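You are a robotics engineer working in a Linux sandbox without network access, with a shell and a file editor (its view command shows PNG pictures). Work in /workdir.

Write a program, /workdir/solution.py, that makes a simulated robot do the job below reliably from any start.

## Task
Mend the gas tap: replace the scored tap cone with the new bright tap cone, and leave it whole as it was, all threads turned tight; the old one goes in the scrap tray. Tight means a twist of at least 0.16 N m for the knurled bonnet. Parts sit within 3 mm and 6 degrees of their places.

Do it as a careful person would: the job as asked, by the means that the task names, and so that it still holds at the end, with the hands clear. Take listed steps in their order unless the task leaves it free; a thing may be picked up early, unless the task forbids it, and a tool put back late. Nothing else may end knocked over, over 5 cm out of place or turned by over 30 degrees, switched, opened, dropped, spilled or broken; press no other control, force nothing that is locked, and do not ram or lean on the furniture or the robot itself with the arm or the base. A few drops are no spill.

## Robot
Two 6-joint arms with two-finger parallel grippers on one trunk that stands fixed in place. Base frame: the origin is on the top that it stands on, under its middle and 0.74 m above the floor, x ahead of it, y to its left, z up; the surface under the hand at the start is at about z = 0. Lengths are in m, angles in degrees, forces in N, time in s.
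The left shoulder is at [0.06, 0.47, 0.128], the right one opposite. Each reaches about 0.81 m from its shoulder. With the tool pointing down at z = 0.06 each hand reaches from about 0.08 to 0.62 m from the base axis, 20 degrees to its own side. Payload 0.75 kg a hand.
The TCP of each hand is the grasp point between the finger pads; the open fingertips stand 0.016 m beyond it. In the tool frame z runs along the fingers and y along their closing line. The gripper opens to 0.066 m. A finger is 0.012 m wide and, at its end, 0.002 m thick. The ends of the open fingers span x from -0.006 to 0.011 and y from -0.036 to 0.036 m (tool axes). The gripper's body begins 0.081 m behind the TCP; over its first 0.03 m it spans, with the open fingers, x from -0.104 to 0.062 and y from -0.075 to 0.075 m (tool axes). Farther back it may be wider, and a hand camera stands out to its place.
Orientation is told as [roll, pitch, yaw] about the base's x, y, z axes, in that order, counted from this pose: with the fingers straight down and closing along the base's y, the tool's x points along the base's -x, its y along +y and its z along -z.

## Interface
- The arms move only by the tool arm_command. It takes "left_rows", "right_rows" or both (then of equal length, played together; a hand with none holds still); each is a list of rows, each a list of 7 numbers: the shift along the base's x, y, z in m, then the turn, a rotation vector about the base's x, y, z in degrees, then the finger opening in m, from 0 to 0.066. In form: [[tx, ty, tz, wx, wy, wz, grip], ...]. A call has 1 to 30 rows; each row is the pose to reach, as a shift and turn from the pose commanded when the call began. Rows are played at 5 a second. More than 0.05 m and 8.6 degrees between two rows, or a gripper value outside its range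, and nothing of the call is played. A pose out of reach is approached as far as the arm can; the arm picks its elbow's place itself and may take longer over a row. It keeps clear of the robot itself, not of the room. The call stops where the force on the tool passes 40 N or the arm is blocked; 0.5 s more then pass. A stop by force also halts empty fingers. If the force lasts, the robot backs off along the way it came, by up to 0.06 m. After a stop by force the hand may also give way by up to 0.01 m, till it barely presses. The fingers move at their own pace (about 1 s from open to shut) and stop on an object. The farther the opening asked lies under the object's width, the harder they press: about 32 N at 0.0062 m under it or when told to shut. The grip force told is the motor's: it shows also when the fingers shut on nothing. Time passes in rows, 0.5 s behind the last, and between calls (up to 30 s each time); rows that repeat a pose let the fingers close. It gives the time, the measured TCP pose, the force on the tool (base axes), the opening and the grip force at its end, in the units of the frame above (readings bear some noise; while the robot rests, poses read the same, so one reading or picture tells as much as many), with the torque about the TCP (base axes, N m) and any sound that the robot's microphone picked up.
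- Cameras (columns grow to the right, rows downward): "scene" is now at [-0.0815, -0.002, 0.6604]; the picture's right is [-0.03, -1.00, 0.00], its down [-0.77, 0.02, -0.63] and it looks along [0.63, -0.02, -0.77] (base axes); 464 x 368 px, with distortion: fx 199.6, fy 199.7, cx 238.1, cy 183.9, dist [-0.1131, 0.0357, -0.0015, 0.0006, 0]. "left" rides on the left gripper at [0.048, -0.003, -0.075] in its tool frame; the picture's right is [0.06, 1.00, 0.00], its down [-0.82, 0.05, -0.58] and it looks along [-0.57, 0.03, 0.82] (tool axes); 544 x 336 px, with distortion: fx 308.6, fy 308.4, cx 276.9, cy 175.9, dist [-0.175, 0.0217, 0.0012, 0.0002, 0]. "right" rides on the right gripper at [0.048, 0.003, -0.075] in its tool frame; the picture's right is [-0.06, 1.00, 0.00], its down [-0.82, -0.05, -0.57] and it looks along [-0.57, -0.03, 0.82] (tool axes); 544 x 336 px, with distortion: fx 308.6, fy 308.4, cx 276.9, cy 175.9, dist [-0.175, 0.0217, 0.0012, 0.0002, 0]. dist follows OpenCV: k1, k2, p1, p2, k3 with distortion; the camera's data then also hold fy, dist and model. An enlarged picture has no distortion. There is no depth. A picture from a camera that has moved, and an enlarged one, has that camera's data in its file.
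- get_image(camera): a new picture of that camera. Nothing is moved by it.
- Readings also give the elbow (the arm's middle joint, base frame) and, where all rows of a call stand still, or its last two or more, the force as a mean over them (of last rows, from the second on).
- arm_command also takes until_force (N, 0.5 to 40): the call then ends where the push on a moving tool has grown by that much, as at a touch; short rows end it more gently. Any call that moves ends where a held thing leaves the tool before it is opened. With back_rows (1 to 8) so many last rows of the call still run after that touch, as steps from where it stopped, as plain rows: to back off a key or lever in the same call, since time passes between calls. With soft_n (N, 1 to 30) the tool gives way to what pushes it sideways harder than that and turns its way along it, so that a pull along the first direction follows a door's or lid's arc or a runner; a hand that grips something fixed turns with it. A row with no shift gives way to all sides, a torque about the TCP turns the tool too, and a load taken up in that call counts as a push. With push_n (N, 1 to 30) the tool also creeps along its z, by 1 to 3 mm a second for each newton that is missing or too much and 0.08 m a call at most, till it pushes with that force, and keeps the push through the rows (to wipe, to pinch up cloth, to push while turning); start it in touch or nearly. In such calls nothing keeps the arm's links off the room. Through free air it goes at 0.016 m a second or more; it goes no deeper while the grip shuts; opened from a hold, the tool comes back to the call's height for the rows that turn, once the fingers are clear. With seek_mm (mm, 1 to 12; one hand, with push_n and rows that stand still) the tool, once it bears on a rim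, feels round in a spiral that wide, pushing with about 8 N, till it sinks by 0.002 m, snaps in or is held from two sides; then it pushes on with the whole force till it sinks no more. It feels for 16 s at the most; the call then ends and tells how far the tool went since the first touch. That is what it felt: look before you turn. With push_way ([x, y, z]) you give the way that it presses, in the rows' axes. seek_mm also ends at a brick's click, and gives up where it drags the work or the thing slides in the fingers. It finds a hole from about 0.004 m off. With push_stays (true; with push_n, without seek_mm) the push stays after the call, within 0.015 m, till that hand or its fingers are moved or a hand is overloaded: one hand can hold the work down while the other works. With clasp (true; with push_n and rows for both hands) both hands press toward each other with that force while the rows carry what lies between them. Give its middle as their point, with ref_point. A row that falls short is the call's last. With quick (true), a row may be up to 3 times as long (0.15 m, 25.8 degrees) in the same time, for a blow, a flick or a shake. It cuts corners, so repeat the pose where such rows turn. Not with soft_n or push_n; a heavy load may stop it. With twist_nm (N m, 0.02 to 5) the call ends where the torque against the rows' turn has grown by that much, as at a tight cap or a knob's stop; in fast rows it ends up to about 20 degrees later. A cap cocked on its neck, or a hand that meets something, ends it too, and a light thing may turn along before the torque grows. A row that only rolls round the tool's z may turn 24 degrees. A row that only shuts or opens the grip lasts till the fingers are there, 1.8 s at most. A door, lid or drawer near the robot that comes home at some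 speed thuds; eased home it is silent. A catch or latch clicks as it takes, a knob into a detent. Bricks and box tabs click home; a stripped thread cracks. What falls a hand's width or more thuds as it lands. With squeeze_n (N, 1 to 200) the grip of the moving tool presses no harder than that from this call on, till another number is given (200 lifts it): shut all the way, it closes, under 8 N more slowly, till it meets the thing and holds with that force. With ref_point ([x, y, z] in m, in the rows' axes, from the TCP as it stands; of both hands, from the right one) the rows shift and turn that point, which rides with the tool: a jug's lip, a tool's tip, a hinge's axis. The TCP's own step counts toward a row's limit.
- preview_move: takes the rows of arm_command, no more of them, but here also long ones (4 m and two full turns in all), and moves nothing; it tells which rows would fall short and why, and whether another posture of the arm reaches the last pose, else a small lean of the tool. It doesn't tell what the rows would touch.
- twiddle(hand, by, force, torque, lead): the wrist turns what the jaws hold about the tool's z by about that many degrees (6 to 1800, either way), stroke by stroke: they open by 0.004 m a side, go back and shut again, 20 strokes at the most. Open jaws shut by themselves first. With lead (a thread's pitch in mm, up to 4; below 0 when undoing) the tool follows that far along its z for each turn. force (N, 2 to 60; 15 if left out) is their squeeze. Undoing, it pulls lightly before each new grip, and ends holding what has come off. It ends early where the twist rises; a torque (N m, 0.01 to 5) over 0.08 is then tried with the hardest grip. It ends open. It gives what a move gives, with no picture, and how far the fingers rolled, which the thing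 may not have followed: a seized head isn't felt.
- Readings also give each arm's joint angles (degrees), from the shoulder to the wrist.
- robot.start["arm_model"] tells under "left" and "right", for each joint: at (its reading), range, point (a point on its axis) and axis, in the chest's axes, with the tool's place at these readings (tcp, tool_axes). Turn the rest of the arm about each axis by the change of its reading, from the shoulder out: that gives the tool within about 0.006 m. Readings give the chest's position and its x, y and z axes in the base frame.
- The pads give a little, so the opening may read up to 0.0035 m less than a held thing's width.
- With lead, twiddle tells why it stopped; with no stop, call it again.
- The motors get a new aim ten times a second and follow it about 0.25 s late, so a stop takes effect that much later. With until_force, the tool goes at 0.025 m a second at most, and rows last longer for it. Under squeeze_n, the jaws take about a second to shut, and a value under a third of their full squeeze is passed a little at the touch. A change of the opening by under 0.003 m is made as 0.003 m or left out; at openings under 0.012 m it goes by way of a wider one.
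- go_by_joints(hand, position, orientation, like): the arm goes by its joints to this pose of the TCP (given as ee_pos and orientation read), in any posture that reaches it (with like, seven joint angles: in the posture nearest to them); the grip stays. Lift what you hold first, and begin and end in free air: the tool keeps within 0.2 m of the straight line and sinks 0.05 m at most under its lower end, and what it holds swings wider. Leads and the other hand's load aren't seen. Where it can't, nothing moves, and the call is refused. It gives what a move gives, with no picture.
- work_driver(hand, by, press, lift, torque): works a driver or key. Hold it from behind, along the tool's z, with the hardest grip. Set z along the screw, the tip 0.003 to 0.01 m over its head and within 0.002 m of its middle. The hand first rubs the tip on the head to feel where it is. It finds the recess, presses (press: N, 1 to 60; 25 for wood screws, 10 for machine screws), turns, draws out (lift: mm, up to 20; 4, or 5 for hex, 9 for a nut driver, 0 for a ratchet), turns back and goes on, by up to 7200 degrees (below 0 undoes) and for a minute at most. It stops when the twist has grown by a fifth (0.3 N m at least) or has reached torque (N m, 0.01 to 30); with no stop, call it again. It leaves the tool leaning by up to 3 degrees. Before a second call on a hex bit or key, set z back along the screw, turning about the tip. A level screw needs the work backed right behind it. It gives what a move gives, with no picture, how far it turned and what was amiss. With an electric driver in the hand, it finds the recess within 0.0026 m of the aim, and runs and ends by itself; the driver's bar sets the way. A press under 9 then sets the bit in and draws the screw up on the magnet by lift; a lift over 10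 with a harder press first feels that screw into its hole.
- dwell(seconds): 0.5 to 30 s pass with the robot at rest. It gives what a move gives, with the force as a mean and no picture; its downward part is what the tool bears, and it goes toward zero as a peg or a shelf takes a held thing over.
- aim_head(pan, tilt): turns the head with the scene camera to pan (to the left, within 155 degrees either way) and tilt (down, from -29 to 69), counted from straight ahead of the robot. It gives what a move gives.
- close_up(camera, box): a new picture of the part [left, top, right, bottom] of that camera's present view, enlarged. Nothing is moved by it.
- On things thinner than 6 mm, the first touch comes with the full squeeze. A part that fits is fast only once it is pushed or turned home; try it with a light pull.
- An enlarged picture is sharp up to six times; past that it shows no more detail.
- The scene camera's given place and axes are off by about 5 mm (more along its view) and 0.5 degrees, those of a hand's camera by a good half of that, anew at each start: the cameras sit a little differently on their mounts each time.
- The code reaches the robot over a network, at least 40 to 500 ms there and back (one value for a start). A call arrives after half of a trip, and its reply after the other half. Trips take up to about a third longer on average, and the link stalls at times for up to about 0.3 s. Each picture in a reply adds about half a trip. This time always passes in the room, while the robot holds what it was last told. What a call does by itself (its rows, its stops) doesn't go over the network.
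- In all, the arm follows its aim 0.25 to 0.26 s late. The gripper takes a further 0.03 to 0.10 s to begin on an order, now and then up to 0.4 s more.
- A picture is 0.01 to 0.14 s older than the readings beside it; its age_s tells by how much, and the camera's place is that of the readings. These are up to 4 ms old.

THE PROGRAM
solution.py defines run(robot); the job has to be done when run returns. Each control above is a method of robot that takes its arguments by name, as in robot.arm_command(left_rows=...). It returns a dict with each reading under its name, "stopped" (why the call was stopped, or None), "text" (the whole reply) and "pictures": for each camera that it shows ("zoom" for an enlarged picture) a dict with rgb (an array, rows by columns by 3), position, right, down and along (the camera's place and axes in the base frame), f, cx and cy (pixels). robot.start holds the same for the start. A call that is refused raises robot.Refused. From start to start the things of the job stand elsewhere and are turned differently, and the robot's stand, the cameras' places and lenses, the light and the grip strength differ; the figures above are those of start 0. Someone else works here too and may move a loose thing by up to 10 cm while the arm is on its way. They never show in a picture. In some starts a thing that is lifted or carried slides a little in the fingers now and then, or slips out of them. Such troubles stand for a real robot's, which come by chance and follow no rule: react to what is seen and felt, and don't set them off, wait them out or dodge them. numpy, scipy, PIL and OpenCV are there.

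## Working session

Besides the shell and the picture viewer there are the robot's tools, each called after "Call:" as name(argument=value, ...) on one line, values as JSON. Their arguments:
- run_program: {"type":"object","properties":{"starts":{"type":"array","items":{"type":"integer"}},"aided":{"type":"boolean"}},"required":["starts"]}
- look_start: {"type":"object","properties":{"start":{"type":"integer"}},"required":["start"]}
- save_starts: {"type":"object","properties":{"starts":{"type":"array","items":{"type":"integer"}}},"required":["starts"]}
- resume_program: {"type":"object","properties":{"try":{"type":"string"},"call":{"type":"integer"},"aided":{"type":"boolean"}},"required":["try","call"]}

Start 0 reads:
clock: 0.0
left_ee_pos: [0.2677, 0.1123, 0.3002]
left_orientation: [0.6, 0.3, 0.0]
left_wrist_force: [0.5, -0.4, 0.5]
left_moment: [0.03, 0.01, 0.02]
left_finger_gap: 0.066
left_grasp_force: 0.0
left_joint angles: [59.9, 14.3, 0.0, 57.1, 0.0, 109.3, 59.8]
left_elbow: [0.1261, 0.3562, 0.4039]
right_ee_pos: [0.3406, -0.0976, 0.2616]
right_orientation: [-0.6, 0.5, 0.1]
right_wrist_force: [0.4, 0.8, -0.1]
right_moment: [-0.02, 0.04, -0.02]
right_finger_gap: 0.066
right_grasp_force: 0.0
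right_joint angles: [53.0, 25.3, 0.0, 47.7, 0.1, 107.8, 52.9]
right_elbow: [0.1702, -0.3241, 0.3739]
chest position: [-0.0, 0.0, 0.128]
chest axes: [[1.0, 0.0, 0.0], [0.0, 1.0, 0.0], [0.0, 0.0, 1.0]]
head pan, tilt: [-1.5, 50.8]
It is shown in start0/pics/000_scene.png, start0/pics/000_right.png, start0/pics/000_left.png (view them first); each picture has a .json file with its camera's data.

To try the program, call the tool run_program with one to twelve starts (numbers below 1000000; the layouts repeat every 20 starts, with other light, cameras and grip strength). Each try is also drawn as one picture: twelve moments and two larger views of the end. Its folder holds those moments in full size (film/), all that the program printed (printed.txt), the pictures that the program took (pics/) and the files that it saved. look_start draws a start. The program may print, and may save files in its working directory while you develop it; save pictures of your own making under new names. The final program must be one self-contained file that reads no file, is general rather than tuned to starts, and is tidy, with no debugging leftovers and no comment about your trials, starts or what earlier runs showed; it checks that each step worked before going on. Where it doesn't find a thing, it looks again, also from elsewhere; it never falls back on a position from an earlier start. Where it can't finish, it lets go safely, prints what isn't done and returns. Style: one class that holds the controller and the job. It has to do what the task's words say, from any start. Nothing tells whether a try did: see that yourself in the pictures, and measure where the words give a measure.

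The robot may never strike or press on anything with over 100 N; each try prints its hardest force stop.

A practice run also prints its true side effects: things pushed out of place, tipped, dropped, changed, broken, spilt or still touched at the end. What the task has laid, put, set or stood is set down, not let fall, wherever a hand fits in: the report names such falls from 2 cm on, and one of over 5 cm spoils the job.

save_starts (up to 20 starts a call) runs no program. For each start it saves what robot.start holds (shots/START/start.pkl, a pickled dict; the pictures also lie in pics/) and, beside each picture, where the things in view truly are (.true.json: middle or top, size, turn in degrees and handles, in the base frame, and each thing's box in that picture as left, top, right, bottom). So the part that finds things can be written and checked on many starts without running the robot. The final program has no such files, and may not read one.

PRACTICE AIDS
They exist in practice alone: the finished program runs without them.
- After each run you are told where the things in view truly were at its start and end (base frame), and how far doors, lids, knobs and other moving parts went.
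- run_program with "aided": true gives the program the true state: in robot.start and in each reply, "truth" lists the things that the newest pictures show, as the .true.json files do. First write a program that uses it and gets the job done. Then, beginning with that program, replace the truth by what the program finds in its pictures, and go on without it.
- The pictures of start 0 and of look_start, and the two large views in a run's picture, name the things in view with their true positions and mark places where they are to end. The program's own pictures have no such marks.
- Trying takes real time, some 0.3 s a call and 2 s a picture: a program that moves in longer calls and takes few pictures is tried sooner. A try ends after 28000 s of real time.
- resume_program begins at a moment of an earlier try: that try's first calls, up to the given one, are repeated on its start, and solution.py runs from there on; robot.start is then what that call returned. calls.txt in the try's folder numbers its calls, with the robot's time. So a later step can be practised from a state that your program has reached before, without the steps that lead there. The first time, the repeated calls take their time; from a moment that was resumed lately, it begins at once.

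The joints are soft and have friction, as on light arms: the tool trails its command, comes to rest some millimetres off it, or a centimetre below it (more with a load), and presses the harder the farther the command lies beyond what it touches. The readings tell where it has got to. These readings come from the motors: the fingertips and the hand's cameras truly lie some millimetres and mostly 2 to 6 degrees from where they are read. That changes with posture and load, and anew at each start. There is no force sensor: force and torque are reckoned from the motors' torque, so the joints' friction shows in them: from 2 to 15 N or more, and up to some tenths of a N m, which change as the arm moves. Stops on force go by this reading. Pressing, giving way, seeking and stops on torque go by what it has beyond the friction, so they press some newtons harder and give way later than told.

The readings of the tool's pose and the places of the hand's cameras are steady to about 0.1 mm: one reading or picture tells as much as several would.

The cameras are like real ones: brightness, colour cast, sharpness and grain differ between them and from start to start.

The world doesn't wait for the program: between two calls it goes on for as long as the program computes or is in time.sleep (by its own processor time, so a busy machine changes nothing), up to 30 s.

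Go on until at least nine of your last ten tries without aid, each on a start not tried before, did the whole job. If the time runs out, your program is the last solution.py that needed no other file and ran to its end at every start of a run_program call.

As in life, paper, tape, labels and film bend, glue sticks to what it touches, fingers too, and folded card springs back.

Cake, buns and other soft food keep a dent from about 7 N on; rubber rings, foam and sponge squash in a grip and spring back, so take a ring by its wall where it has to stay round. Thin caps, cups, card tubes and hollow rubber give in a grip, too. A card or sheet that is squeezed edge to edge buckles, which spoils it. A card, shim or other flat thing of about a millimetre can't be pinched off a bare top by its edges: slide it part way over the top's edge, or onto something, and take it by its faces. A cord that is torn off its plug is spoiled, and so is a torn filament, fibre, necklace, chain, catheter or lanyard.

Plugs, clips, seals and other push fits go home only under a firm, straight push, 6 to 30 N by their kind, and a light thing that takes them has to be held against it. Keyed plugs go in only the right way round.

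```bash
cd /workdir; ls -laR . | head -50; cat start0/pics/*.json; nproc; free -g; python3 -V
```

```text
.:
total 16
drwxr-xr-x  4 agent agent 4096 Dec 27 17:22 .
drwxr-xr-x 22 root  root  4096 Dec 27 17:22 ..
drwxr-xr-x  2 agent agent 4096 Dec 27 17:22 pics
drwxr-xr-x  3 agent agent 4096 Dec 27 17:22 start0

./pics:
total 8
drwxr-xr-x 2 agent agent 4096 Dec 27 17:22 .
drwxr-xr-x 4 agent agent 4096 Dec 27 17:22 ..

./start0:
total 12
drwxr-xr-x 3 agent agent 4096 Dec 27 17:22 .
drwxr-xr-x 4 agent agent 4096 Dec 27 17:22 ..
drwxr-xr-x 2 agent agent 4096 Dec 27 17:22 pics

./start0/pics:
total 724
drwxr-xr-x 2 agent agent   4096 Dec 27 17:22 .
drwxr-xr-x 3 agent agent   4096 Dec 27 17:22 ..
-rw-r--r-- 1 agent agent    275 Jan  1  1970 000_left.json
-rw-r--r-- 1 agent agent 241846 Jan  1  1970 000_left.png
-rw-r--r-- 1 agent agent    277 Jan  1  1970 000_right.json
-rw-r--r-- 1 agent agent 228504 Jan  1  1970 000_right.png
-rw-r--r-- 1 agent agent    279 Jan  1  1970 000_scene.json
-rw-r--r-- 1 agent agent 244206 Jan  1  1970 000_scene.png
{"position": [0.2207, 0.1091, 0.3765], "right": [-0.0613, 0.9981, 0.0116], "down": [0.8195, 0.0437, 0.5715], "along": [0.5699, 0.0446, -0.8205], "f": 308.6, "cx": 276.9, "cy": 175.9, "fy": 308.4, "dist": [-0.175, 0.0217, 0.0012, 0.0002, 0], "model": "radial", "age_s": 0.105}{"position": [0.2924, -0.0938, 0.3365], "right": [0.057, 0.9983, -0.0094], "down": [0.8221, -0.0416, 0.5679], "along": [0.5665, -0.0401, -0.8231], "f": 308.6, "cx": 276.9, "cy": 175.9, "fy": 308.4, "dist": [-0.175, 0.0217, 0.0012, 0.0002, 0], "model": "radial", "age_s": 0.126}{"position": [-0.0815, -0.002, 0.6604], "right": [-0.0257, -0.9997, 0.0], "down": [-0.7743, 0.0199, -0.6325], "along": [0.6323, -0.0162, -0.7746], "f": 199.6, "cx": 238.1, "cy": 183.9, "fy": 199.7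, "dist": [-0.1131, 0.0357, -0.0015, 0.0006, 0], "model": "radial", "age_s": 0.105}2
               total        used        free      shared  buff/cache   available
Mem:               3           0           3           0           0           3
Swap:              0           0           0
Python 3.13.15
```

View /workdir/start0/pics/000_scene.png

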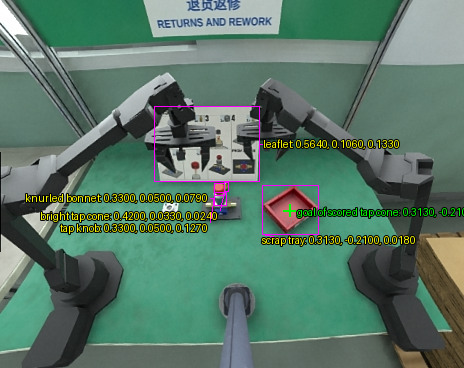

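View /workdir/start0/pics/000_right.png

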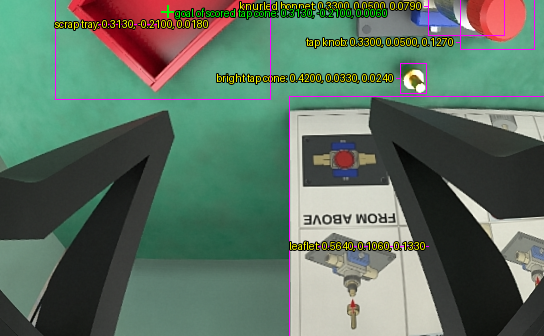

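View /workdir/start0/pics/000_left.png

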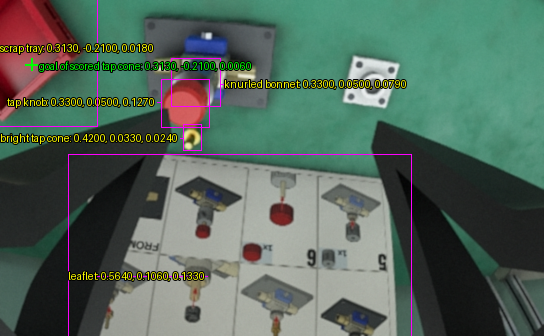

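Call:
save_starts(starts=[0,1,2,3,4,5,6,7,8,9,10,11,12,13,14,15,16,17,18,19])

```text
shots/0: start.pkl, pics/000_scene.true.json, pics/000_right.true.json, pics/000_left.true.json
shots/1: start.pkl, pics/000_scene.true.json, pics/000_right.true.json, pics/000_left.true.json
shots/2: start.pkl, pics/000_scene.true.json, pics/000_right.true.json, pics/000_left.true.json
shots/3: start.pkl, pics/000_scene.true.json, pics/000_right.true.json, pics/000_left.true.json
shots/4: start.pkl, pics/000_scene.true.json, pics/000_right.true.json, pics/000_left.true.json
shots/5: start.pkl, pics/000_scene.true.json, pics/000_right.true.json, pics/000_left.true.json
shots/6: start.pkl, pics/000_scene.true.json, pics/000_right.true.json, pics/000_left.true.json
shots/7: start.pkl, pics/000_scene.true.json, pics/000_right.true.json, pics/000_left.true.json
shots/8: start.pkl, pics/000_scene.true.json, pics/000_right.true.json, pics/000_left.true.json
shots/9: start.pkl, pics/000_scene.true.json, pics/000_right.true.json, pics/000_left.true.json
shots/10: start.pkl, pics/000_scene.true.json, pics/000_right.true.json, pics/000_left.true.json
shots/11: start.pkl, pics/000_scene.true.json, pics/000_right.true.json, pics/000_left.true.json
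shots/12: start.pkl, pics/000_scene.true.json, pics/000_right.true.json, pics/000_left.true.json
shots/13: start.pkl, pics/000_scene.true.json, pics/000_right.true.json, pics/000_left.true.json
shots/14: start.pkl, pics/000_scene.true.json, pics/000_right.true.json, pics/000_left.true.json
shots/15: start.pkl, pics/000_scene.true.json, pics/000_right.true.json, pics/000_left.true.json
shots/16: start.pkl, pics/000_scene.true.json, pics/000_right.true.json, pics/000_left.true.json
shots/17: start.pkl, pics/000_scene.true.json, pics/000_right.true.json, pics/000_left.true.json
shots/18: start.pkl, pics/000_scene.true.json, pics/000_right.true.json, pics/000_left.true.json
shots/19: start.pkl, pics/000_scene.true.json, pics/000_right.true.json, pics/000_left.true.json
```

Call:
look_start(start=1)

```text
clock: 0.0
left_ee_pos: [0.2878, 0.0377, 0.2625]
left_orientation: [0.5, 0.3, -0.1]
left_wrist_force: [-0.8, 1.4, -1.4]
left_moment: [-0.06, -0.01, 0.01]
left_finger_gap: 0.066
left_grasp_force: 0.1
left_joint angles: [62.2, 33.1, 0.0, 34.2, 0.1, 113.2, 62.1]
left_elbow: [0.1602, 0.2811, 0.3469]
right_ee_pos: [0.3283, -0.2596, 0.2638]
right_orientation: [-0.5, 0.5, 0.0]
right_wrist_force: [-1.8, 0.0, 0.8]
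right_moment: [-0.04, -0.02, 0.01]
right_finger_gap: 0.066
right_grasp_force: 0.1
right_joint angles: [38.1, -2.8, 0.0, 86.5, 0.0, 97.0, 38.0]
right_elbow: [0.0951, -0.442, 0.4309]
chest position: [-0.0, -0.0001, 0.128]
chest axes: [[1.0, 0.0, 0.0], [0.0, 1.0, 0.0], [0.0, 0.0, 1.0]]
head pan, tilt: [-27.8, 40.8]
pictures: runs/002_start1/pics/000_scene.png, runs/002_start1/pics/000_right.png, runs/002_start1/pics/000_left.png
```

```bash
cd /workdir; ls shots/0 shots/0/pics; for f in shots/0/pics/*.true.json; do echo $f; cat $f; echo; done; python3 -c "
import pickle
s=pickle.load(open('shots/0/start.pkl','rb'))
for k,v in s.items():
    if k=='pictures':
        for c,p in v.items(): print(c,{a:(b if a!='rgb' else b.shape) for a,b in p.items()})
    else: print(k,':',v)
"
```

```text
shots/0:
pics
start.pkl

shots/0/pics:
000_left.json
000_left.png
000_left.true.json
000_right.json
000_right.png
000_right.true.json
000_scene.json
000_scene.png
000_scene.true.json
shots/0/pics/000_left.true.json
{"time_s": 0.0, "things": [{"name": "bright tap cone", "centre": [0.42, 0.033, 0.024], "size": [0.022, 0.022, 0.048], "yaw": -86.0, "tilt": 0, "foot_top_z": [0.0, 0.048], "box": [183, 124, 201, 150]}, {"name": "knurled bonnet", "centre": [0.33, 0.05, 0.079], "size": [0.04, 0.04, 0.039], "yaw": -90.0, "tilt": 0, "foot_top_z": [0.06, 0.099], "box": [171, 58, 220, 106]}, {"name": "tap knob", "centre": [0.33, 0.05, 0.127], "size": [0.036, 0.036, 0.022], "yaw": -90.0, "tilt": 0, "foot_top_z": [0.116, 0.138], "box": [161, 79, 209, 127]}, {"name": "scrap tray", "top": [0.313, -0.21, 0.006], "size": [0.132, 0.102], "yaw": -57.0}, {"name": "scrap tray", "centre": [0.313, -0.21, 0.018], "size": [0.16, 0.13, 0.035], "yaw": -57.0, "tilt": 0, "foot_top_z": [0.0, 0.035], "box": [-32, -30, 97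, 126]}, {"name": "leaflet", "centre": [0.564, 0.106, 0.133], "size": [0.42, 0.193, 0.265], "yaw": -92.0, "tilt": 0, "foot_top_z": [0.0, 0.265], "box": [68, 154, 411, 394]}]}
shots/0/pics/000_right.true.json
{"time_s": 0.0, "things": [{"name": "bright tap cone", "centre": [0.42, 0.033, 0.024], "size": [0.022, 0.022, 0.048], "yaw": -86.0, "tilt": 0, "foot_top_z": [0.0, 0.048], "box": [400, 63, 426, 93]}, {"name": "knurled bonnet", "centre": [0.33, 0.05, 0.079], "size": [0.04, 0.04, 0.039], "yaw": -90.0, "tilt": 0, "foot_top_z": [0.06, 0.099], "box": [428, -33, 504, 35]}, {"name": "tap knob", "centre": [0.33, 0.05, 0.127], "size": [0.036, 0.036, 0.022], "yaw": -90.0, "tilt": 0, "foot_top_z": [0.116, 0.138], "box": [460, -24, 534, 49]}, {"name": "scrap tray", "top": [0.313, -0.21, 0.006], "size": [0.132, 0.102], "yaw": -57.0}, {"name": "scrap tray", "centre": [0.313, -0.21, 0.018], "size": [0.16, 0.13, 0.035], "yaw": -57.0, "tilt": 0, "foot_top_z": [0.0, 0.035], "box": [55, -47, 270, 99]}, {"name": "leaflet", "centre": [0.564, 0.106, 0.133], "size": [0.42, 0.193, 0.265], "yaw": -92.0, "tilt": 0, "foot_top_z": [0.0, 0.265], "box": [289, 96, 585, 400]}]}
shots/0/pics/000_scene.true.json
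{"time_s": 0.0, "things": [{"name": "bright tap cone", "centre": [0.42, 0.033, 0.024], "size": [0.022, 0.022, 0.048], "yaw": -86.0, "tilt": 0, "foot_top_z": [0.0, 0.048], "box": [224, 182, 228, 191]}, {"name": "knurled bonnet", "centre": [0.33, 0.05, 0.079], "size": [0.04, 0.04, 0.039], "yaw": -90.0, "tilt": 0, "foot_top_z": [0.06, 0.099], "box": [214, 192, 226, 205]}, {"name": "tap knob", "centre": [0.33, 0.05, 0.127], "size": [0.036, 0.036, 0.022], "yaw": -90.0, "tilt": 0, "foot_top_z": [0.116, 0.138], "box": [214, 183, 224, 195]}, {"name": "scrap tray", "top": [0.313, -0.21, 0.006], "size": [0.132, 0.102], "yaw": -57.0}, {"name": "scrap tray", "centre": [0.313, -0.21, 0.018], "size": [0.16, 0.13, 0.035], "yaw": -57.0, "tilt": 0, "foot_top_z": [0.0, 0.035], "box": [262, 185, 318, 234]}, {"name": "leaflet", "centre": [0.564, 0.106, 0.133], "size": [0.42, 0.193, 0.265], "yaw": -92.0, "tilt": 0, "foot_top_z": [0.0, 0.265], "box": [154, 106, 259, 181]}]}
stopped : None
text : clock: 0.0
left_ee_pos: [0.2677, 0.1123, 0.3002]
left_orientation: [0.6, 0.3, 0.0]
left_wrist_force: [0.5, -0.4, 0.5]
left_moment: [0.03, 0.01, 0.02]
left_finger_gap: 0.066
left_grasp_force: 0.0
left_joint angles: [59.9, 14.3, 0.0, 57.1, 0.0, 109.3, 59.8]
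left_elbow: [0.1261, 0.3562, 0.4039]
right_ee_pos: [0.3406, -0.0976, 0.2616]
right_orientation: [-0.6, 0.5, 0.1]
right_wrist_force: [0.4, 0.8, -0.1]
right_moment: [-0.02, 0.04, -0.02]
right_finger_gap: 0.066
right_grasp_force: 0.0
right_joint angles: [53.0, 25.3, 0.0, 47.7, 0.1, 107.8, 52.9]
right_elbow: [0.1702, -0.3241, 0.3739]
chest position: [-0.0, 0.0, 0.128]
chest axes: [[1.0, 0.0, 0.0], [0.0, 1.0, 0.0], [0.0, 0.0, 1.0]]
head pan, tilt: [-1.5, 50.8]
clock : 0.0
left_ee_pos : [0.2677, 0.1123, 0.3002]
left_orientation : [0.6, 0.3, 0.0]
left_wrist_force : [0.5, -0.4, 0.5]
left_moment : [0.03, 0.01, 0.02]
left_finger_gap : 0.066
left_grasp_force : 0.0
left_joint angles : [59.9, 14.3, 0.0, 57.1, 0.0, 109.3, 59.8]
left_elbow : [0.1261, 0.3562, 0.4039]
right_ee_pos : [0.3406, -0.0976, 0.2616]
right_orientation : [-0.6, 0.5, 0.1]
right_wrist_force : [0.4, 0.8, -0.1]
right_moment : [-0.02, 0.04, -0.02]
right_finger_gap : 0.066
right_grasp_force : 0.0
right_joint angles : [53.0, 25.3, 0.0, 47.7, 0.1, 107.8, 52.9]
right_elbow : [0.1702, -0.3241, 0.3739]
chest position : [-0.0, 0.0, 0.128]
chest axes : [[1.0, 0.0, 0.0], [0.0, 1.0, 0.0], [0.0, 0.0, 1.0]]
head pan, tilt : [-1.5, 50.8]
scene {'position': array([-0.0815, -0.002 ,  0.6604]), 'right': array([-0.0257, -0.9997,  0.    ]), 'down': array([-0.7743,  0.0199, -0.6325]), 'along': array([ 0.6323, -0.0162, -0.7746]), 'f': 199.6, 'cx': 238.1, 'cy': 183.9, 'fy': 199.7, 'dist': array([-0.1131,  0.0357, -0.0015,  0.0006,  0.    ]), 'model': 'radial', 'age_s': 0.105, 'rgb': (368, 464, 3)}
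right {'position': array([ 0.2924, -0.0938,  0.3365]), 'right': array([ 0.057 ,  0.9983, -0.0094]), 'down': array([ 0.8221, -0.0416,  0.5679]), 'along': array([ 0.5665, -0.0401, -0.8231]), 'f': 308.6, 'cx': 276.9, 'cy': 175.9, 'fy': 308.4, 'dist': array([-0.175 ,  0.0217,  0.0012,  0.0002,  0.    ]), 'model': 'radial', 'age_s': 0.126, 'rgb': (336, 544, 3)}
left {'position': array([0.2207, 0.1091, 0.3765]), 'right': array([-0.0613,  0.9981,  0.0116]), 'down': array([0.8195, 0.0437, 0.5715]), 'along': array([ 0.5699,  0.0446, -0.8205]), 'f': 308.6, 'cx': 276.9, 'cy': 175.9, 'fy': 308.4, 'dist': array([-0.175 ,  0.0217,  0.0012,  0.0002,  0.    ]), 'model': 'radial', 'age_s': 0.105, 'rgb': (336, 544, 3)}
arm_model : {'left': {'at': [59.86, 14.25, 0.0, 57.11, -0.01, 109.34, 59.8], 'range': [[-175.0, 175.0], [-104.0, 70.0], [0.0, 0.0], [2.0, 178.0], [-175.0, 175.0], [-105.0, 126.0], [-175.0, 175.0]], 'point': [[0.06, 0.47, -0.048], [0.06, 0.47, 0.0], [0.06, 0.47, 0.0], [0.1261, 0.3562, 0.2761], [0.2212, 0.1923, 0.3401], [0.2688, 0.1104, 0.372], [0.2681, 0.1115, 0.2673]], 'axis': [[0.0, 0.0, -1.0], [0.8648, 0.5021, 0.0], [0.0, 0.0, 0.0], [0.8648, 0.5021, 0.0], [-0.4757, 0.8195, -0.3196], [0.8648, 0.5021, 0.0002], [0.006, -0.0106, 0.9999]], 'slides': [False, False, False, False, False, False, False], 'tcp': [0.2677, 0.1125, 0.1723], 'tool_axes': [[-1.0, 0.0002, 0.0052], [0.0002, 0.9999, 0.0106], [-0.0052, 0.0106, -0.9999]]}, 'right': {'at': [52.99, 25.35, 0.0, 47.65, 0.14, 107.8, 52.92], 'range': [[-175.0, 175.0], [-104.0, 70.0], [0.0, 0.0], [2.0, 178.0], [-175.0, 175.0], [-105.0, 126.0], [-175.0, 175.0]], 'point': [[0.06, -0.47, -0.048], [0.06, -0.47, 0.0], [0.06, -0.47, 0.0], [0.1697, -0.3245, 0.2457], [0.2849, -0.1718, 0.3041], [0.3424, -0.0954, 0.3334], [0.3414, -0.0964, 0.2286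]], 'axis': [[0.0, 0.0, 1.0], [-0.7985, 0.602, 0.0], [0.0, 0.0, 0.0], [-0.7985, 0.602, 0.0], [0.5757, 0.7636, 0.2924], [-0.7989, 0.6015, 0.0023], [-0.0103, -0.0098, -0.9999]], 'slides': [False, False, False, False, False, False, False], 'tcp': [0.3405, -0.0974, 0.1336], 'tool_axes': [[-1.0, -0.0011, 0.0095], [-0.0012, 1.0, -0.0098], [-0.0095, -0.0098, -0.9999]]}}
```

View /workdir/runs/002_start1/pics/000_scene.png

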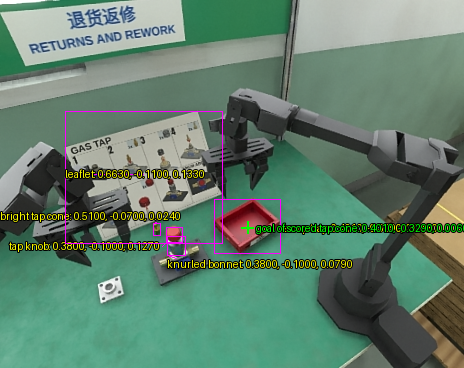

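```bash
cd /workdir; cat > tab.py <<'E'
import json,pickle,glob
for s in range(20):
    th={}
    for f in glob.glob(f'shots/{s}/pics/*.true.json'):
        for t in json.load(open(f))['things']:
            if 'centre' in t: th[t['name']]=t
    st=pickle.load(open(f'shots/{s}/start.pkl','rb'))
    print(s, st['head pan, tilt'], st['left_ee_pos'], st['right_ee_pos'], st['left_orientation'],st['chest position'])
    for n,t in sorted(th.items()): print('    ',n,t['centre'],t['size'],t['yaw'],t['tilt'])
E
python3 tab.py
python3 -c "
from PIL import Image
import pickle
W=Image.new('RGB',(464*4,368*5))
for s in range(20):
    st=pickle.load(open(f'shots/{s}/start.pkl','rb'))
    W.paste(Image.fromarray(st['pictures']['scene']['rgb']),(464*(s%4),368*(s//4)))
W.save('/tmp/m.png')
"
```

```text
0 [-1.5, 50.8] [0.2677, 0.1123, 0.3002] [0.3406, -0.0976, 0.2616] [0.6, 0.3, 0.0] [-0.0, 0.0, 0.128]
     bright tap cone [0.42, 0.033, 0.024] [0.022, 0.022, 0.048] -86.0 0
     knurled bonnet [0.33, 0.05, 0.079] [0.04, 0.04, 0.039] -90.0 0
     leaflet [0.564, 0.106, 0.133] [0.42, 0.193, 0.265] -92.0 0
     scrap tray [0.313, -0.21, 0.018] [0.16, 0.13, 0.035] -57.0 0
     tap knob [0.33, 0.05, 0.127] [0.036, 0.036, 0.022] -90.0 0
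1 [-27.8, 40.8] [0.2878, 0.0377, 0.2625] [0.3283, -0.2596, 0.2638] [0.5, 0.3, -0.1] [-0.0, -0.0001, 0.128]
     bright tap cone [0.51, -0.07, 0.024] [0.022, 0.022, 0.048] -59.0 0
     knurled bonnet [0.38, -0.1, 0.079] [0.04, 0.04, 0.039] -90.0 0
     leaflet [0.663, -0.11, 0.133] [0.42, 0.193, 0.265] -87.0 0
     scrap tray [0.401, -0.329, 0.018] [0.16, 0.13, 0.035] -80.0 0
     tap knob [0.38, -0.1, 0.127] [0.036, 0.036, 0.022] -90.0 0
2 [-11.1, 60.8] [0.2867, 0.0464, 0.2614] [0.3931, -0.3328, 0.263] [0.7, 0.4, -0.1] [0.0001, -0.0002, 0.1283]
     bright tap cone [0.312, 0.092, 0.024] [0.022, 0.022, 0.048] 94.0 0
     knurled bonnet [0.28, -0.05, 0.079] [0.04, 0.04, 0.039] -90.0 0
     leaflet [0.536, -0.022, 0.133] [0.42, 0.193, 0.265] -82.0 0
     scrap tray [0.317, -0.316, 0.018] [0.16, 0.13, 0.035] -85.0 0
     tap knob [0.28, -0.05, 0.127] [0.036, 0.036, 0.022] -90.0 0
3 [-12.3, 55.6] [0.279, 0.0807, 0.3015] [0.3013, -0.1855, 0.2636] [0.7, 0.4, 0.0] [-0.0002, 0.0001, 0.128]
     bright tap cone [0.373, 0.054, 0.024] [0.022, 0.022, 0.048] 85.0 0
     knurled bonnet [0.38, -0.05, 0.079] [0.04, 0.04, 0.039] -90.0 0
     leaflet [0.576, -0.103, 0.133] [0.42, 0.193, 0.265] -88.0 0
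     scrap tray [0.288, -0.277, 0.018] [0.16, 0.13, 0.035] -57.0 0
     tap knob [0.38, -0.05, 0.127] [0.036, 0.036, 0.022] -90.0 0
4 [-31.0, 51.7] [0.343, 0.0909, 0.2621] [0.3717, -0.2944, 0.2636] [0.7, 0.4, 0.0] [0.0001, 0.0, 0.1279]
     bright tap cone [0.366, 0.054, 0.024] [0.022, 0.022, 0.048] 105.0 0
     knurled bonnet [0.38, -0.05, 0.079] [0.04, 0.04, 0.039] -90.0 0
     leaflet [0.631, -0.125, 0.133] [0.42, 0.193, 0.265] -102.0 0
     scrap tray [0.392, -0.272, 0.018] [0.16, 0.13, 0.035] -106.0 0
     tap knob [0.38, -0.05, 0.127] [0.036, 0.036, 0.022] -90.0 0
     tap spindle [0.38, -0.05, 0.106] [0.022, 0.022, 0.046] -90.0 0
5 [-18.2, 54.0] [0.3112, 0.17, 0.2633] [0.269, -0.1082, 0.3021] [0.5, 0.3, 0.0] [0.0001, -0.0001, 0.128]
     bright tap cone [0.153, 0.115, 0.024] [0.022, 0.022, 0.048] -49.0 0
     knurled bonnet [0.28, 0.05, 0.079] [0.04, 0.04, 0.039] -90.0 0
     leaflet [0.46, 0.15, 0.133] [0.42, 0.193, 0.265] -94.0 0
     scrap tray [0.368, -0.211, 0.018] [0.16, 0.13, 0.035] -90.0 0
     tap knob [0.28, 0.05, 0.127] [0.036, 0.036, 0.022] -90.0 0
6 [-10.0, 62.4] [0.3455, 0.2362, 0.2639] [0.347, -0.0741, 0.2619] [0.4, 0.4, -0.1] [0.0002, -0.0001, 0.1281]
     bright tap cone [0.386, 0.105, 0.024] [0.022, 0.022, 0.048] 70.0 0
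     knurled bonnet [0.28, 0.05, 0.079] [0.04, 0.04, 0.039] -90.0 0
     leaflet [0.547, -0.077, 0.133] [0.42, 0.193, 0.265] -96.0 0
     scrap tray [0.15, -0.174, 0.018] [0.16, 0.13, 0.035] -99.0 0
     tap knob [0.28, 0.05, 0.127] [0.036, 0.036, 0.022] -90.0 0
7 [-6.1, 65.0] [0.3214, 0.2688, 0.2636] [0.3003, -0.4698, 0.3264] [0.4, 0.4, 0.0] [-0.0003, -0.0001, 0.128]
     bright tap cone [0.237, 0.211, 0.024] [0.022, 0.022, 0.048] 154.0 0
     knurled bonnet [0.33, 0.1, 0.079] [0.04, 0.04, 0.039] -90.0 0
     leaflet [0.542, 0.187, 0.133] [0.42, 0.193, 0.265] -106.0 0
     scrap tray [0.2, -0.01, 0.018] [0.16, 0.13, 0.035] -74.0 0
     tap knob [0.33, 0.1, 0.127] [0.036, 0.036, 0.022] -90.0 0
8 [-1.6, 60.1] [0.344, 0.2377, 0.2634] [0.3439, -0.0858, 0.2608] [0.4, 0.5, 0.0] [0.0001, 0.0, 0.1279]
     bright tap cone [0.444, 0.187, 0.024] [0.022, 0.022, 0.048] 90.0 0
     knurled bonnet [0.38, 0.05, 0.079] [0.04, 0.04, 0.039] -90.0 0
     leaflet [0.632, 0.149, 0.133] [0.42, 0.193, 0.265] -90.0 0
     scrap tray [0.246, -0.146, 0.018] [0.16, 0.13, 0.035] -117.0 0
     tap knob [0.38, 0.05, 0.127] [0.036, 0.036, 0.022] -90.0 0
9 [9.2, 59.9] [0.3152, 0.1635, 0.2627] [0.3278, -0.1338, 0.2625] [0.5, 0.4, 0.0] [0.0001, -0.0, 0.128]
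     bright tap cone [0.212, 0.16, 0.024] [0.022, 0.022, 0.048] 60.0 0
     knurled bonnet [0.33, 0.0, 0.079] [0.04, 0.04, 0.039] -90.0 0
     leaflet [0.605, 0.013, 0.133] [0.42, 0.193, 0.265] -92.0 0
     scrap tray [0.316, -0.194, 0.018] [0.16, 0.13, 0.035] -97.0 0
     tap knob [0.33, 0.0, 0.127] [0.036, 0.036, 0.022] -90.0 0
10 [2.7, 53.6] [0.3184, 0.1563, 0.2626] [0.3282, -0.1326, 0.2631] [0.6, 0.3, -0.1] [0.0001, -0.0, 0.1278]
     bright tap cone [0.235, 0.088, 0.024] [0.022, 0.022, 0.048] -87.0 0
     knurled bonnet [0.33, 0.0, 0.079] [0.04, 0.04, 0.039] -90.0 0
     leaflet [0.587, 0.095, 0.133] [0.42, 0.193, 0.265] -75.0 0
     scrap tray [0.303, -0.182, 0.018] [0.16, 0.13, 0.035] -104.0 0
     tap knob [0.33, 0.0, 0.127] [0.036, 0.036, 0.022] -90.0 0
11 [0.6, 60.4] [0.2936, 0.1989, 0.31] [0.2863, -0.0477, 0.2619] [0.5, 0.4, 0.0] [-0.0, 0.0001, 0.128]
     bright tap cone [0.3, 0.213, 0.024] [0.022, 0.022, 0.048] -4.0 0
     knurled bonnet [0.33, 0.1, 0.079] [0.04, 0.04, 0.039] -90.0 0
     leaflet [0.57, 0.077, 0.133] [0.42, 0.193, 0.265] -77.0 0
     scrap tray [0.191, -0.118, 0.018] [0.16, 0.13, 0.035] -102.0 0
     tap knob [0.33, 0.1, 0.127] [0.036, 0.036, 0.022] -90.0 0
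12 [-26.3, 63.2] [0.3439, 0.0871, 0.2622] [0.3023, -0.1848, 0.2933] [0.6, 0.4, 0.0] [0.0001, 0.0001, 0.128]
     bright tap cone [0.396, 0.056, 0.024] [0.022, 0.022, 0.048] 7.0 0
     knurled bonnet [0.38, -0.05, 0.079] [0.04, 0.04, 0.039] -90.0 0
     leaflet [0.63, -0.082, 0.133] [0.42, 0.193, 0.265] -104.0 0
     scrap tray [0.271, -0.241, 0.018] [0.16, 0.13, 0.035] -112.0 0
     tap knob [0.38, -0.05, 0.127] [0.036, 0.036, 0.022] -90.0 0
13 [-18.0, 62.1] [0.3963, 0.4708, 0.2598] [0.3305, -0.3219, 0.2641] [0.0, 0.5, 0.1] [0.0, 0.0002, 0.1279]
     bright tap cone [0.246, 0.016, 0.024] [0.022, 0.022, 0.048] -70.0 0
     knurled bonnet [0.38, -0.1, 0.079] [0.04, 0.04, 0.039] -90.0 0
     leaflet [0.617, -0.195, 0.133] [0.42, 0.193, 0.265] -73.0 0
     scrap tray [0.261, -0.305, 0.018] [0.16, 0.13, 0.035] -124.0 0
     tap knob [0.38, -0.1, 0.127] [0.036, 0.036, 0.022] -90.0 0
14 [-24.7, 56.8] [0.289, 0.0288, 0.2615] [0.3571, -0.371, 0.2647] [0.7, 0.3, -0.1] [-0.0001, 0.0001, 0.1278]
     bright tap cone [0.228, -0.079, 0.024] [0.022, 0.022, 0.048] -78.0 0
     knurled bonnet [0.38, -0.1, 0.079] [0.04, 0.04, 0.039] -90.0 0
     leaflet [0.661, 0.016, 0.133] [0.42, 0.193, 0.265] -80.0 0
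     scrap tray [0.324, -0.295, 0.018] [0.16, 0.13, 0.035] -108.0 0
     tap knob [0.38, -0.1, 0.127] [0.036, 0.036, 0.022] -90.0 0
     tap spindle [0.38, -0.1, 0.106] [0.022, 0.022, 0.046] -90.0 0
15 [-2.6, 62.7] [0.3351, 0.1163, 0.2629] [0.2961, -0.1941, 0.2636] [0.6, 0.4, 0.0] [-0.0, -0.0001, 0.128]
     bright tap cone [0.371, 0.213, 0.024] [0.022, 0.022, 0.048] -53.0 0
     knurled bonnet [0.33, -0.05, 0.079] [0.04, 0.04, 0.039] -90.0 0
     leaflet [0.565, 0.013, 0.133] [0.42, 0.193, 0.265] -73.0 0
     scrap tray [0.203, -0.16, 0.018] [0.16, 0.13, 0.035] -73.0 0
     tap knob [0.33, -0.05, 0.127] [0.036, 0.036, 0.022] -90.0 0
16 [-18.6, 54.8] [0.2886, 0.0332, 0.2614] [0.2889, -0.2056, 0.2974] [0.8, 0.3, 0.0] [0.0001, -0.0001, 0.128]
     bright tap cone [0.285, 0.074, 0.024] [0.022, 0.022, 0.048] -163.0 0
     knurled bonnet [0.33, -0.05, 0.079] [0.04, 0.04, 0.039] -90.0 0
     leaflet [0.552, -0.076, 0.133] [0.42, 0.193, 0.265] -90.0 0
     scrap tray [0.302, -0.336, 0.018] [0.16, 0.13, 0.035] -103.0 0
     tap knob [0.33, -0.05, 0.127] [0.036, 0.036, 0.022] -90.0 0
17 [3.4, 58.1] [0.278, 0.2203, 0.2966] [0.2897, -0.0253, 0.2617] [0.4, 0.3, 0.0] [-0.0001, 0.0, 0.1281]
     bright tap cone [0.297, 0.205, 0.024] [0.022, 0.022, 0.048] -77.0 0
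     knurled bonnet [0.33, 0.1, 0.079] [0.04, 0.04, 0.039] -90.0 0
     leaflet [0.568, 0.002, 0.133] [0.42, 0.193, 0.265] -79.0 0
     scrap tray [0.279, -0.177, 0.018] [0.16, 0.13, 0.035] -101.0 0
     tap knob [0.33, 0.1, 0.127] [0.036, 0.036, 0.022] -90.0 0
18 [1.0, 38.0] [0.3114, 0.1696, 0.2632] [0.2845, -0.0592, 0.2884] [0.4, 0.4, 0.0] [0.0, 0.0, 0.1281]
     bright tap cone [0.445, 0.34, 0.024] [0.022, 0.022, 0.048] -137.0 0
     knurled bonnet [0.38, 0.05, 0.079] [0.04, 0.04, 0.039] -90.0 0
     leaflet [0.636, 0.05, 0.133] [0.42, 0.193, 0.265] -84.0 0
     scrap tray [0.434, -0.228, 0.018] [0.16, 0.13, 0.035] -88.0 0
     tap knob [0.38, 0.05, 0.127] [0.036, 0.036, 0.022] -90.0 0
19 [-13.4, 59.2] [0.2855, 0.0532, 0.2613] [0.2977, -0.1913, 0.2638] [0.7, 0.4, 0.0] [0.0, -0.0, 0.128]
     bright tap cone [0.384, 0.11, 0.024] [0.022, 0.022, 0.048] 26.0 0
     knurled bonnet [0.28, -0.05, 0.079] [0.04, 0.04, 0.039] -90.0 0
     leaflet [0.548, 0.068, 0.133] [0.42, 0.193, 0.265] -101.0 0
     scrap tray [0.183, -0.295, 0.018] [0.16, 0.13, 0.035] -125.0 0
     tap knob [0.28, -0.05, 0.127] [0.036, 0.036, 0.022] -90.0 0
```

View /tmp/m.png

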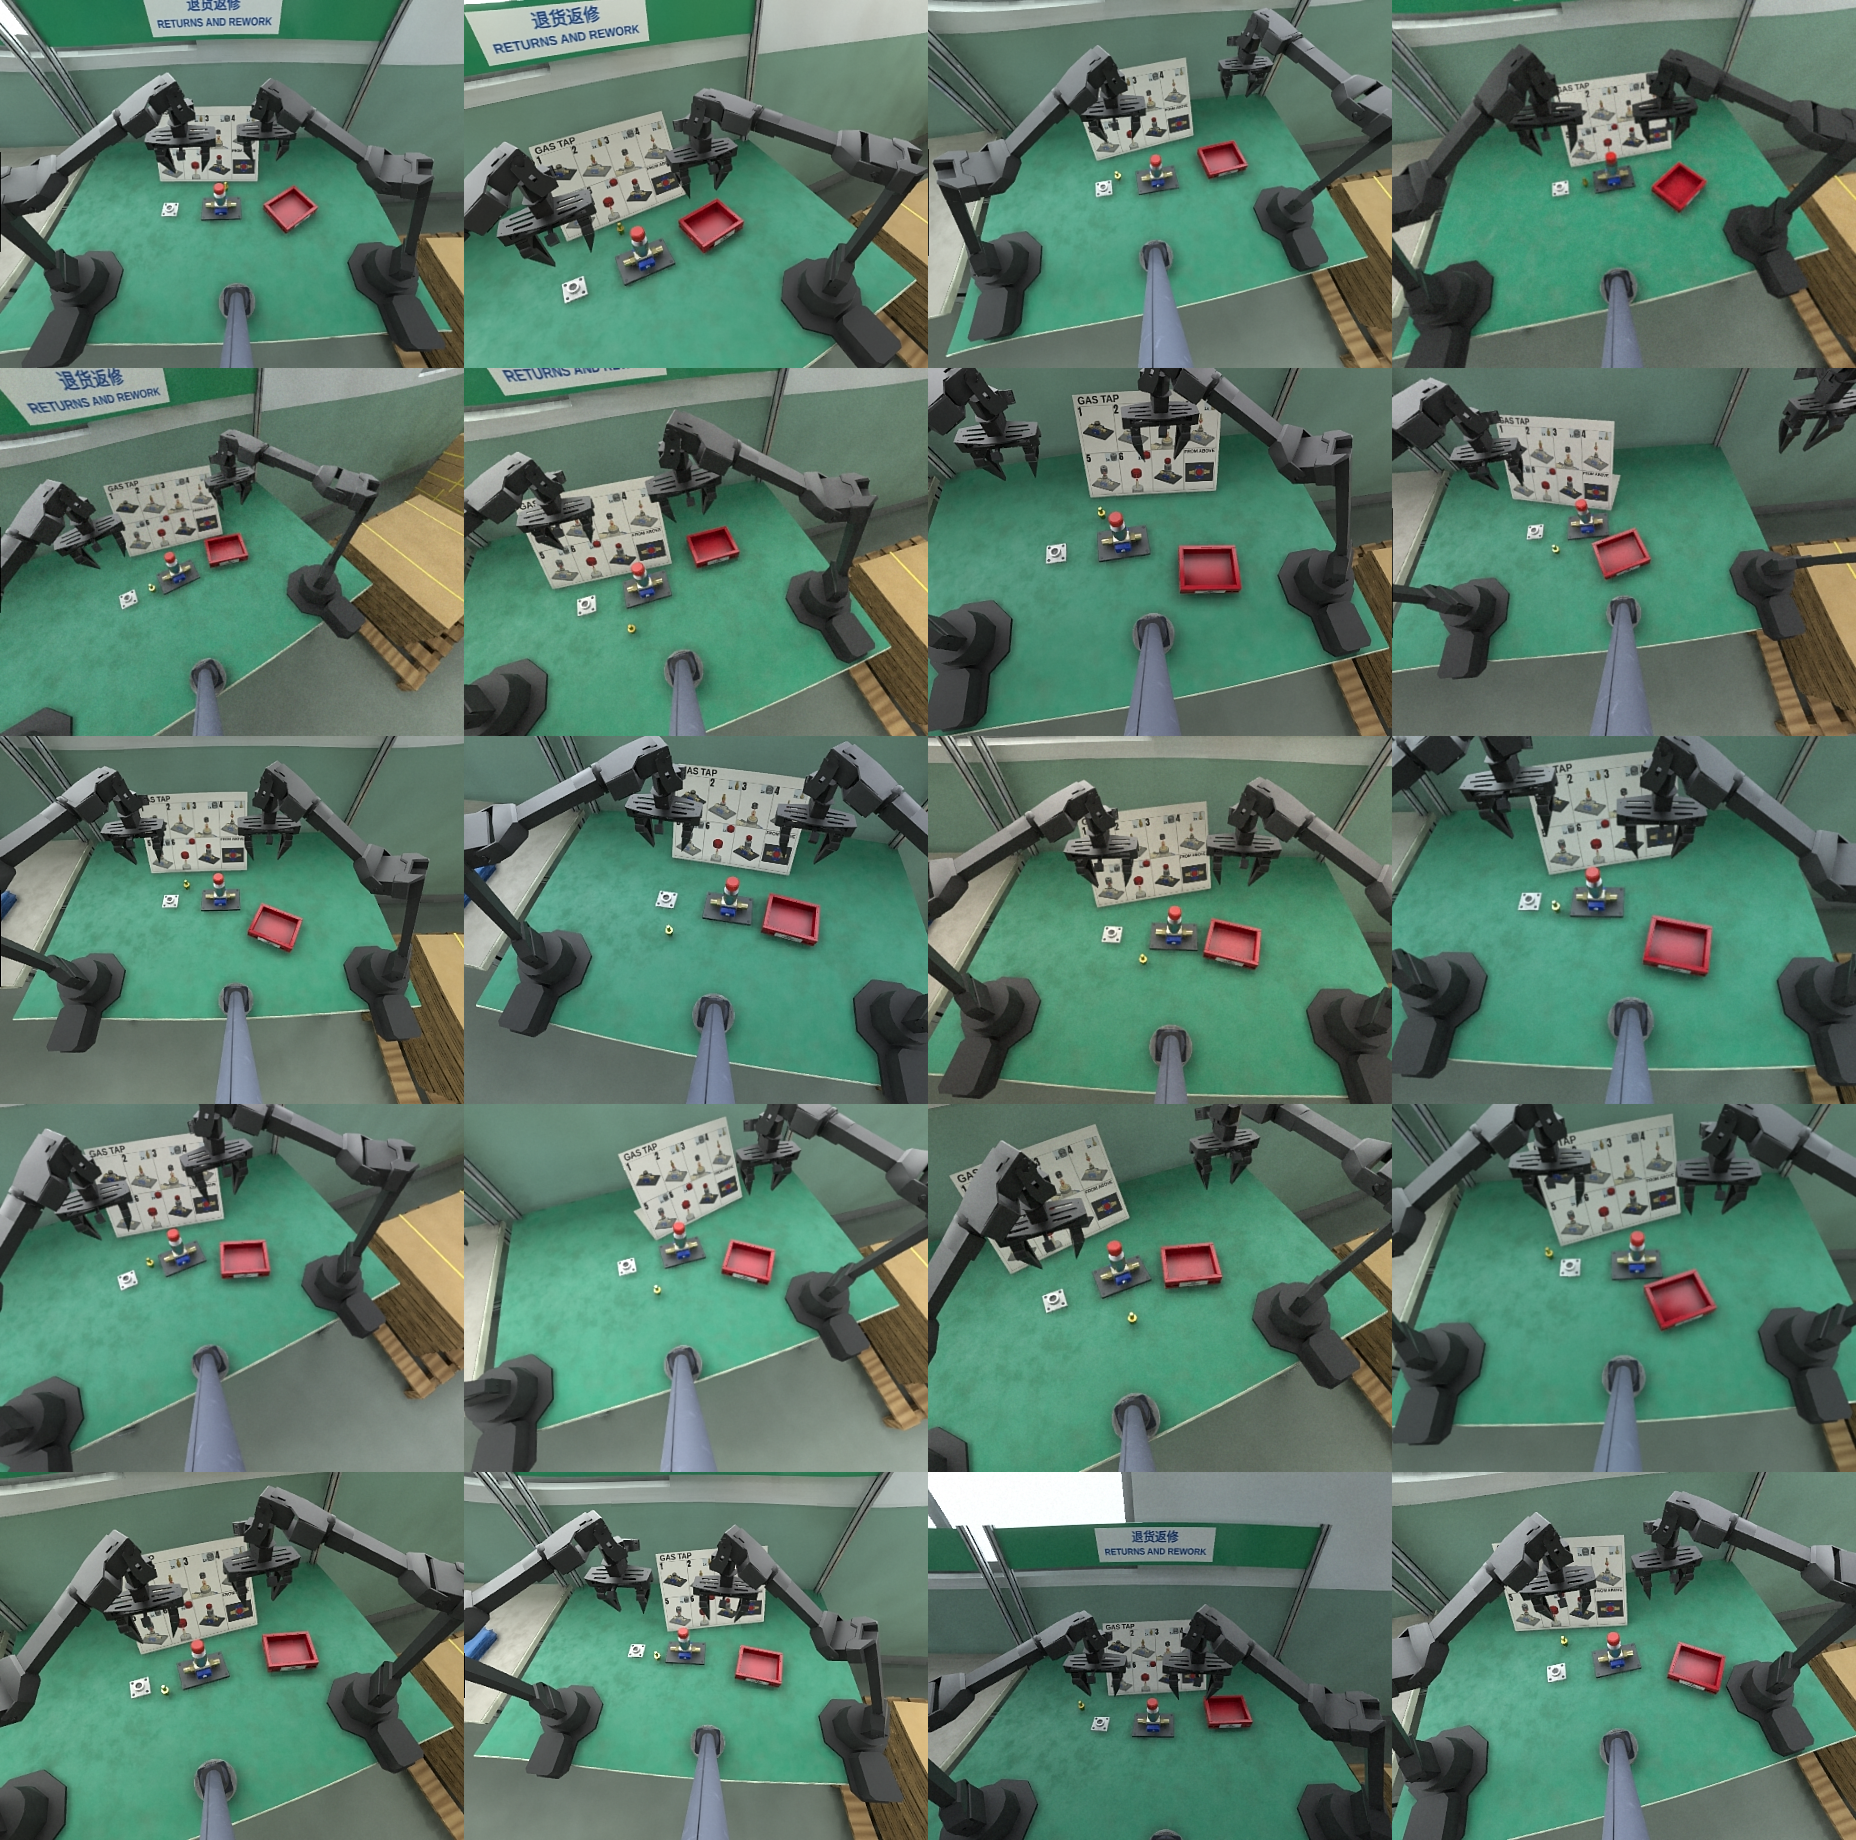

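```bash
cd /workdir; cat > solution.py <<'E'
import numpy as np
def run(robot):
    print(robot.start['truth'] if 'truth' in robot.start else '')
    rows=lambda d,n:[[d[0]*(i+1)/n,d[1]*(i+1)/n,d[2]*(i+1)/n,0,0,0,0.066] for i in range(n)]
    r=robot.arm_command(left_rows=rows([0,0.25,0],8),right_rows=rows([-0.05,-0.2,0],8))
    print(r['text']); print(r.keys(), r['pictures'].keys())
    r=robot.aim_head(pan=8,tilt=42)
    print(r['text'], r['pictures'].keys())
    r=robot.get_image(camera='scene')
    p=r['pictures']['scene']
    def proj(P):
        d=np.array(P)-p['position']
        return p['cx']+p['f']*d@p['right']/(d@p['along']), p['cy']+p['f']*d@p['down']/(d@p['along'])
    u,v=proj([0.55,0.106,0.133])
    r=robot.close_up(camera='scene',box=[int(u-60),int(v-45),int(u+60),int(v+45)])
    print(r['text'],{k:(x if k!='rgb' else x.shape) for k,x in r['pictures']['zoom'].items()})
    for a,b in [(-58,-42),(0,-42),(-58,0),(0,0)]:
        r=robot.close_up(camera='scene',box=[int(u+a),int(v+b),int(u+a+58),int(v+b+44)])
    for P in ([0.33,0.05,0.06],[0.33,0.23,0.0],[0.313,-0.21,0]):
        u,v=proj(P)
        r=robot.close_up(camera='scene',box=[int(u-35),int(v-28),int(u+35),int(v+28)])
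E
```

```text
(no output)
```

Call:
run_program(starts=[0], aided=true)

```text
start 0: the program ran to its end; ended at 9 s after 11 calls; force stops 0; side effects: none; picture: runs/003_start0/film.png
truly, at the start (base frame, m): bright tap cone middle [0.42, 0.033, 0.024], turned -86.0 degrees; knurled bonnet middle [0.33, 0.05, 0.079], turned -90.0 degrees; tap knob middle [0.33, 0.05, 0.127], turned -90.0 degrees; scrap tray top [0.313, -0.21, 0.006], turned -57.0 degrees; scrap tray middle [0.313, -0.21, 0.018], turned -57.0 degrees; leaflet middle [0.564, 0.106, 0.133], turned -92.0 degrees
truly, at the end (base frame, m): bright tap cone middle [0.42, 0.033, 0.024], turned -86.0 degrees; knurled bonnet middle [0.33, 0.05, 0.079], turned -90.0 degrees; tap knob middle [0.33, 0.05, 0.127], turned -90.0 degrees; scrap tray top [0.313, -0.21, 0.006], turned -57.0 degrees; scrap tray middle [0.313, -0.21, 0.018], turned -57.0 degrees; leaflet middle [0.564, 0.106, 0.133], turned -92.0 degrees
0.564, 0.106, 0.133], 'size': [0.42, 0.193, 0.265], 'yaw': -92.0, 'tilt': 0, 'foot_top_z': [0.0, 0.265]}]
clock: 2.3
left_ee_pos: [0.2716, 0.36, 0.3029]
left_orientation: [0.2, 0.7, -0.1]
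left_wrist_force: [5.6, -2.7, 4.6]
left_moment: [-0.08, -0.17, -0.04]
left_finger_gap: 0.066
left_grasp_force: 0.1
left_joint angles: [27.3, -20.7, 0.0, 96.6, 0.2, 104.8, 27.3]
left_elbow: [0.0149, 0.493, 0.43]
right_ee_pos: [0.2916, -0.2953, 0.2646]
right_orientation: [-0.6, 0.9, 0.1]
right_wrist_force: [4.8, 5.0, 4.1]
right_moment: [-0.11, 0.13, -0.01]
right_finger_gap: 0.066
right_grasp_force: 0.1
right_joint angles: [37.0, -12.1, 0.0, 96.3, 0.0, 96.9, 36.9]
right_elbow: [0.056, -0.4728, 0.4339]
left joints allow a turn about the tool's z of: [200.0, -140.0]
right joints allow a turn about the tool's z of: [130.0, -210.0]
chest position: [-0.0, 0.0, 0.128]
chest axes: [[1.0, 0.0, 0.0], [0.0, 1.0, 0.0], [0.0, 0.0, 1.0]]
head pan, tilt: [-1.5, 50.8]
dict_keys(['stopped', 'text', 'clock', 'left_ee_pos', 'left_orientation', 'left_wrist_force', 'left_moment', 'left_finger_gap', 'left_grasp_force', 'left_joint angles', 'left_elbow', 'right_ee_pos', 'right_orientation', 'right_wrist_force', 'right_moment', 'right_finger_gap', 'right_grasp_force', 'right_joint angles', 'right_elbow', "left joints allow a turn about the tool's z of", "right joints allow a turn about the tool's z of", 'chest position', 'chest axes', 'head pan, tilt', 'truth', 'pictures']) dict_keys([])
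clock: 3.8
left_ee_pos: [0.2708, 0.3616, 0.302]
left_orientation: [0.2, 0.8, 0.1]
left_wrist_force: [5.3, -3.3, 4.1]
left_moment: [0.01, -0.14, 0.03]
left_finger_gap: 0.066
left_grasp_force: 0.0
left_joint angles: [27.1, -20.9, 0.0, 96.9, 0.2, 104.8, 27.2]
left_elbow: [0.014, 0.493, 0.43]
right_ee_pos: [0.2907, -0.2963, 0.2641]
right_orientation: [-0.7, 0.9, 0.1]
right_wrist_force: [5.6, 3.9, 5.1]
right_moment: [-0.15, 0.11, -0.01]
right_finger_gap: 0.066
right_grasp_force: 0.1
right_joint angles: [36.9, -12.3, 0.0, 96.5, 0.0, 96.9, 36.8]
right_elbow: [0.056, -0.4728, 0.4339]
chest position: [-0.0, 0.0, 0.128]
chest axes: [[1.0, 0.0, 0.0], [0.0, 1.0, 0.0], [0.0, 0.0, 1.0]]
head pan, tilt: [8.1, 42.0] dict_keys([])
3.80 times; it has an f, cx and cy of its own {'position': array([-0.0746,  0.0121,  0.673 ]), 'right': array([ 0.1404, -0.9901,  0.    ]), 'down': array([-0.6627, -0.094 , -0.743 ]), 'along': array([ 0.7356,  0.1043, -0.6693]), 'f': 758.8, 'cx': 240.4, 'cy': 209.6, 'age_s': 0.129, 'rgb': (374, 464, 3)}
```

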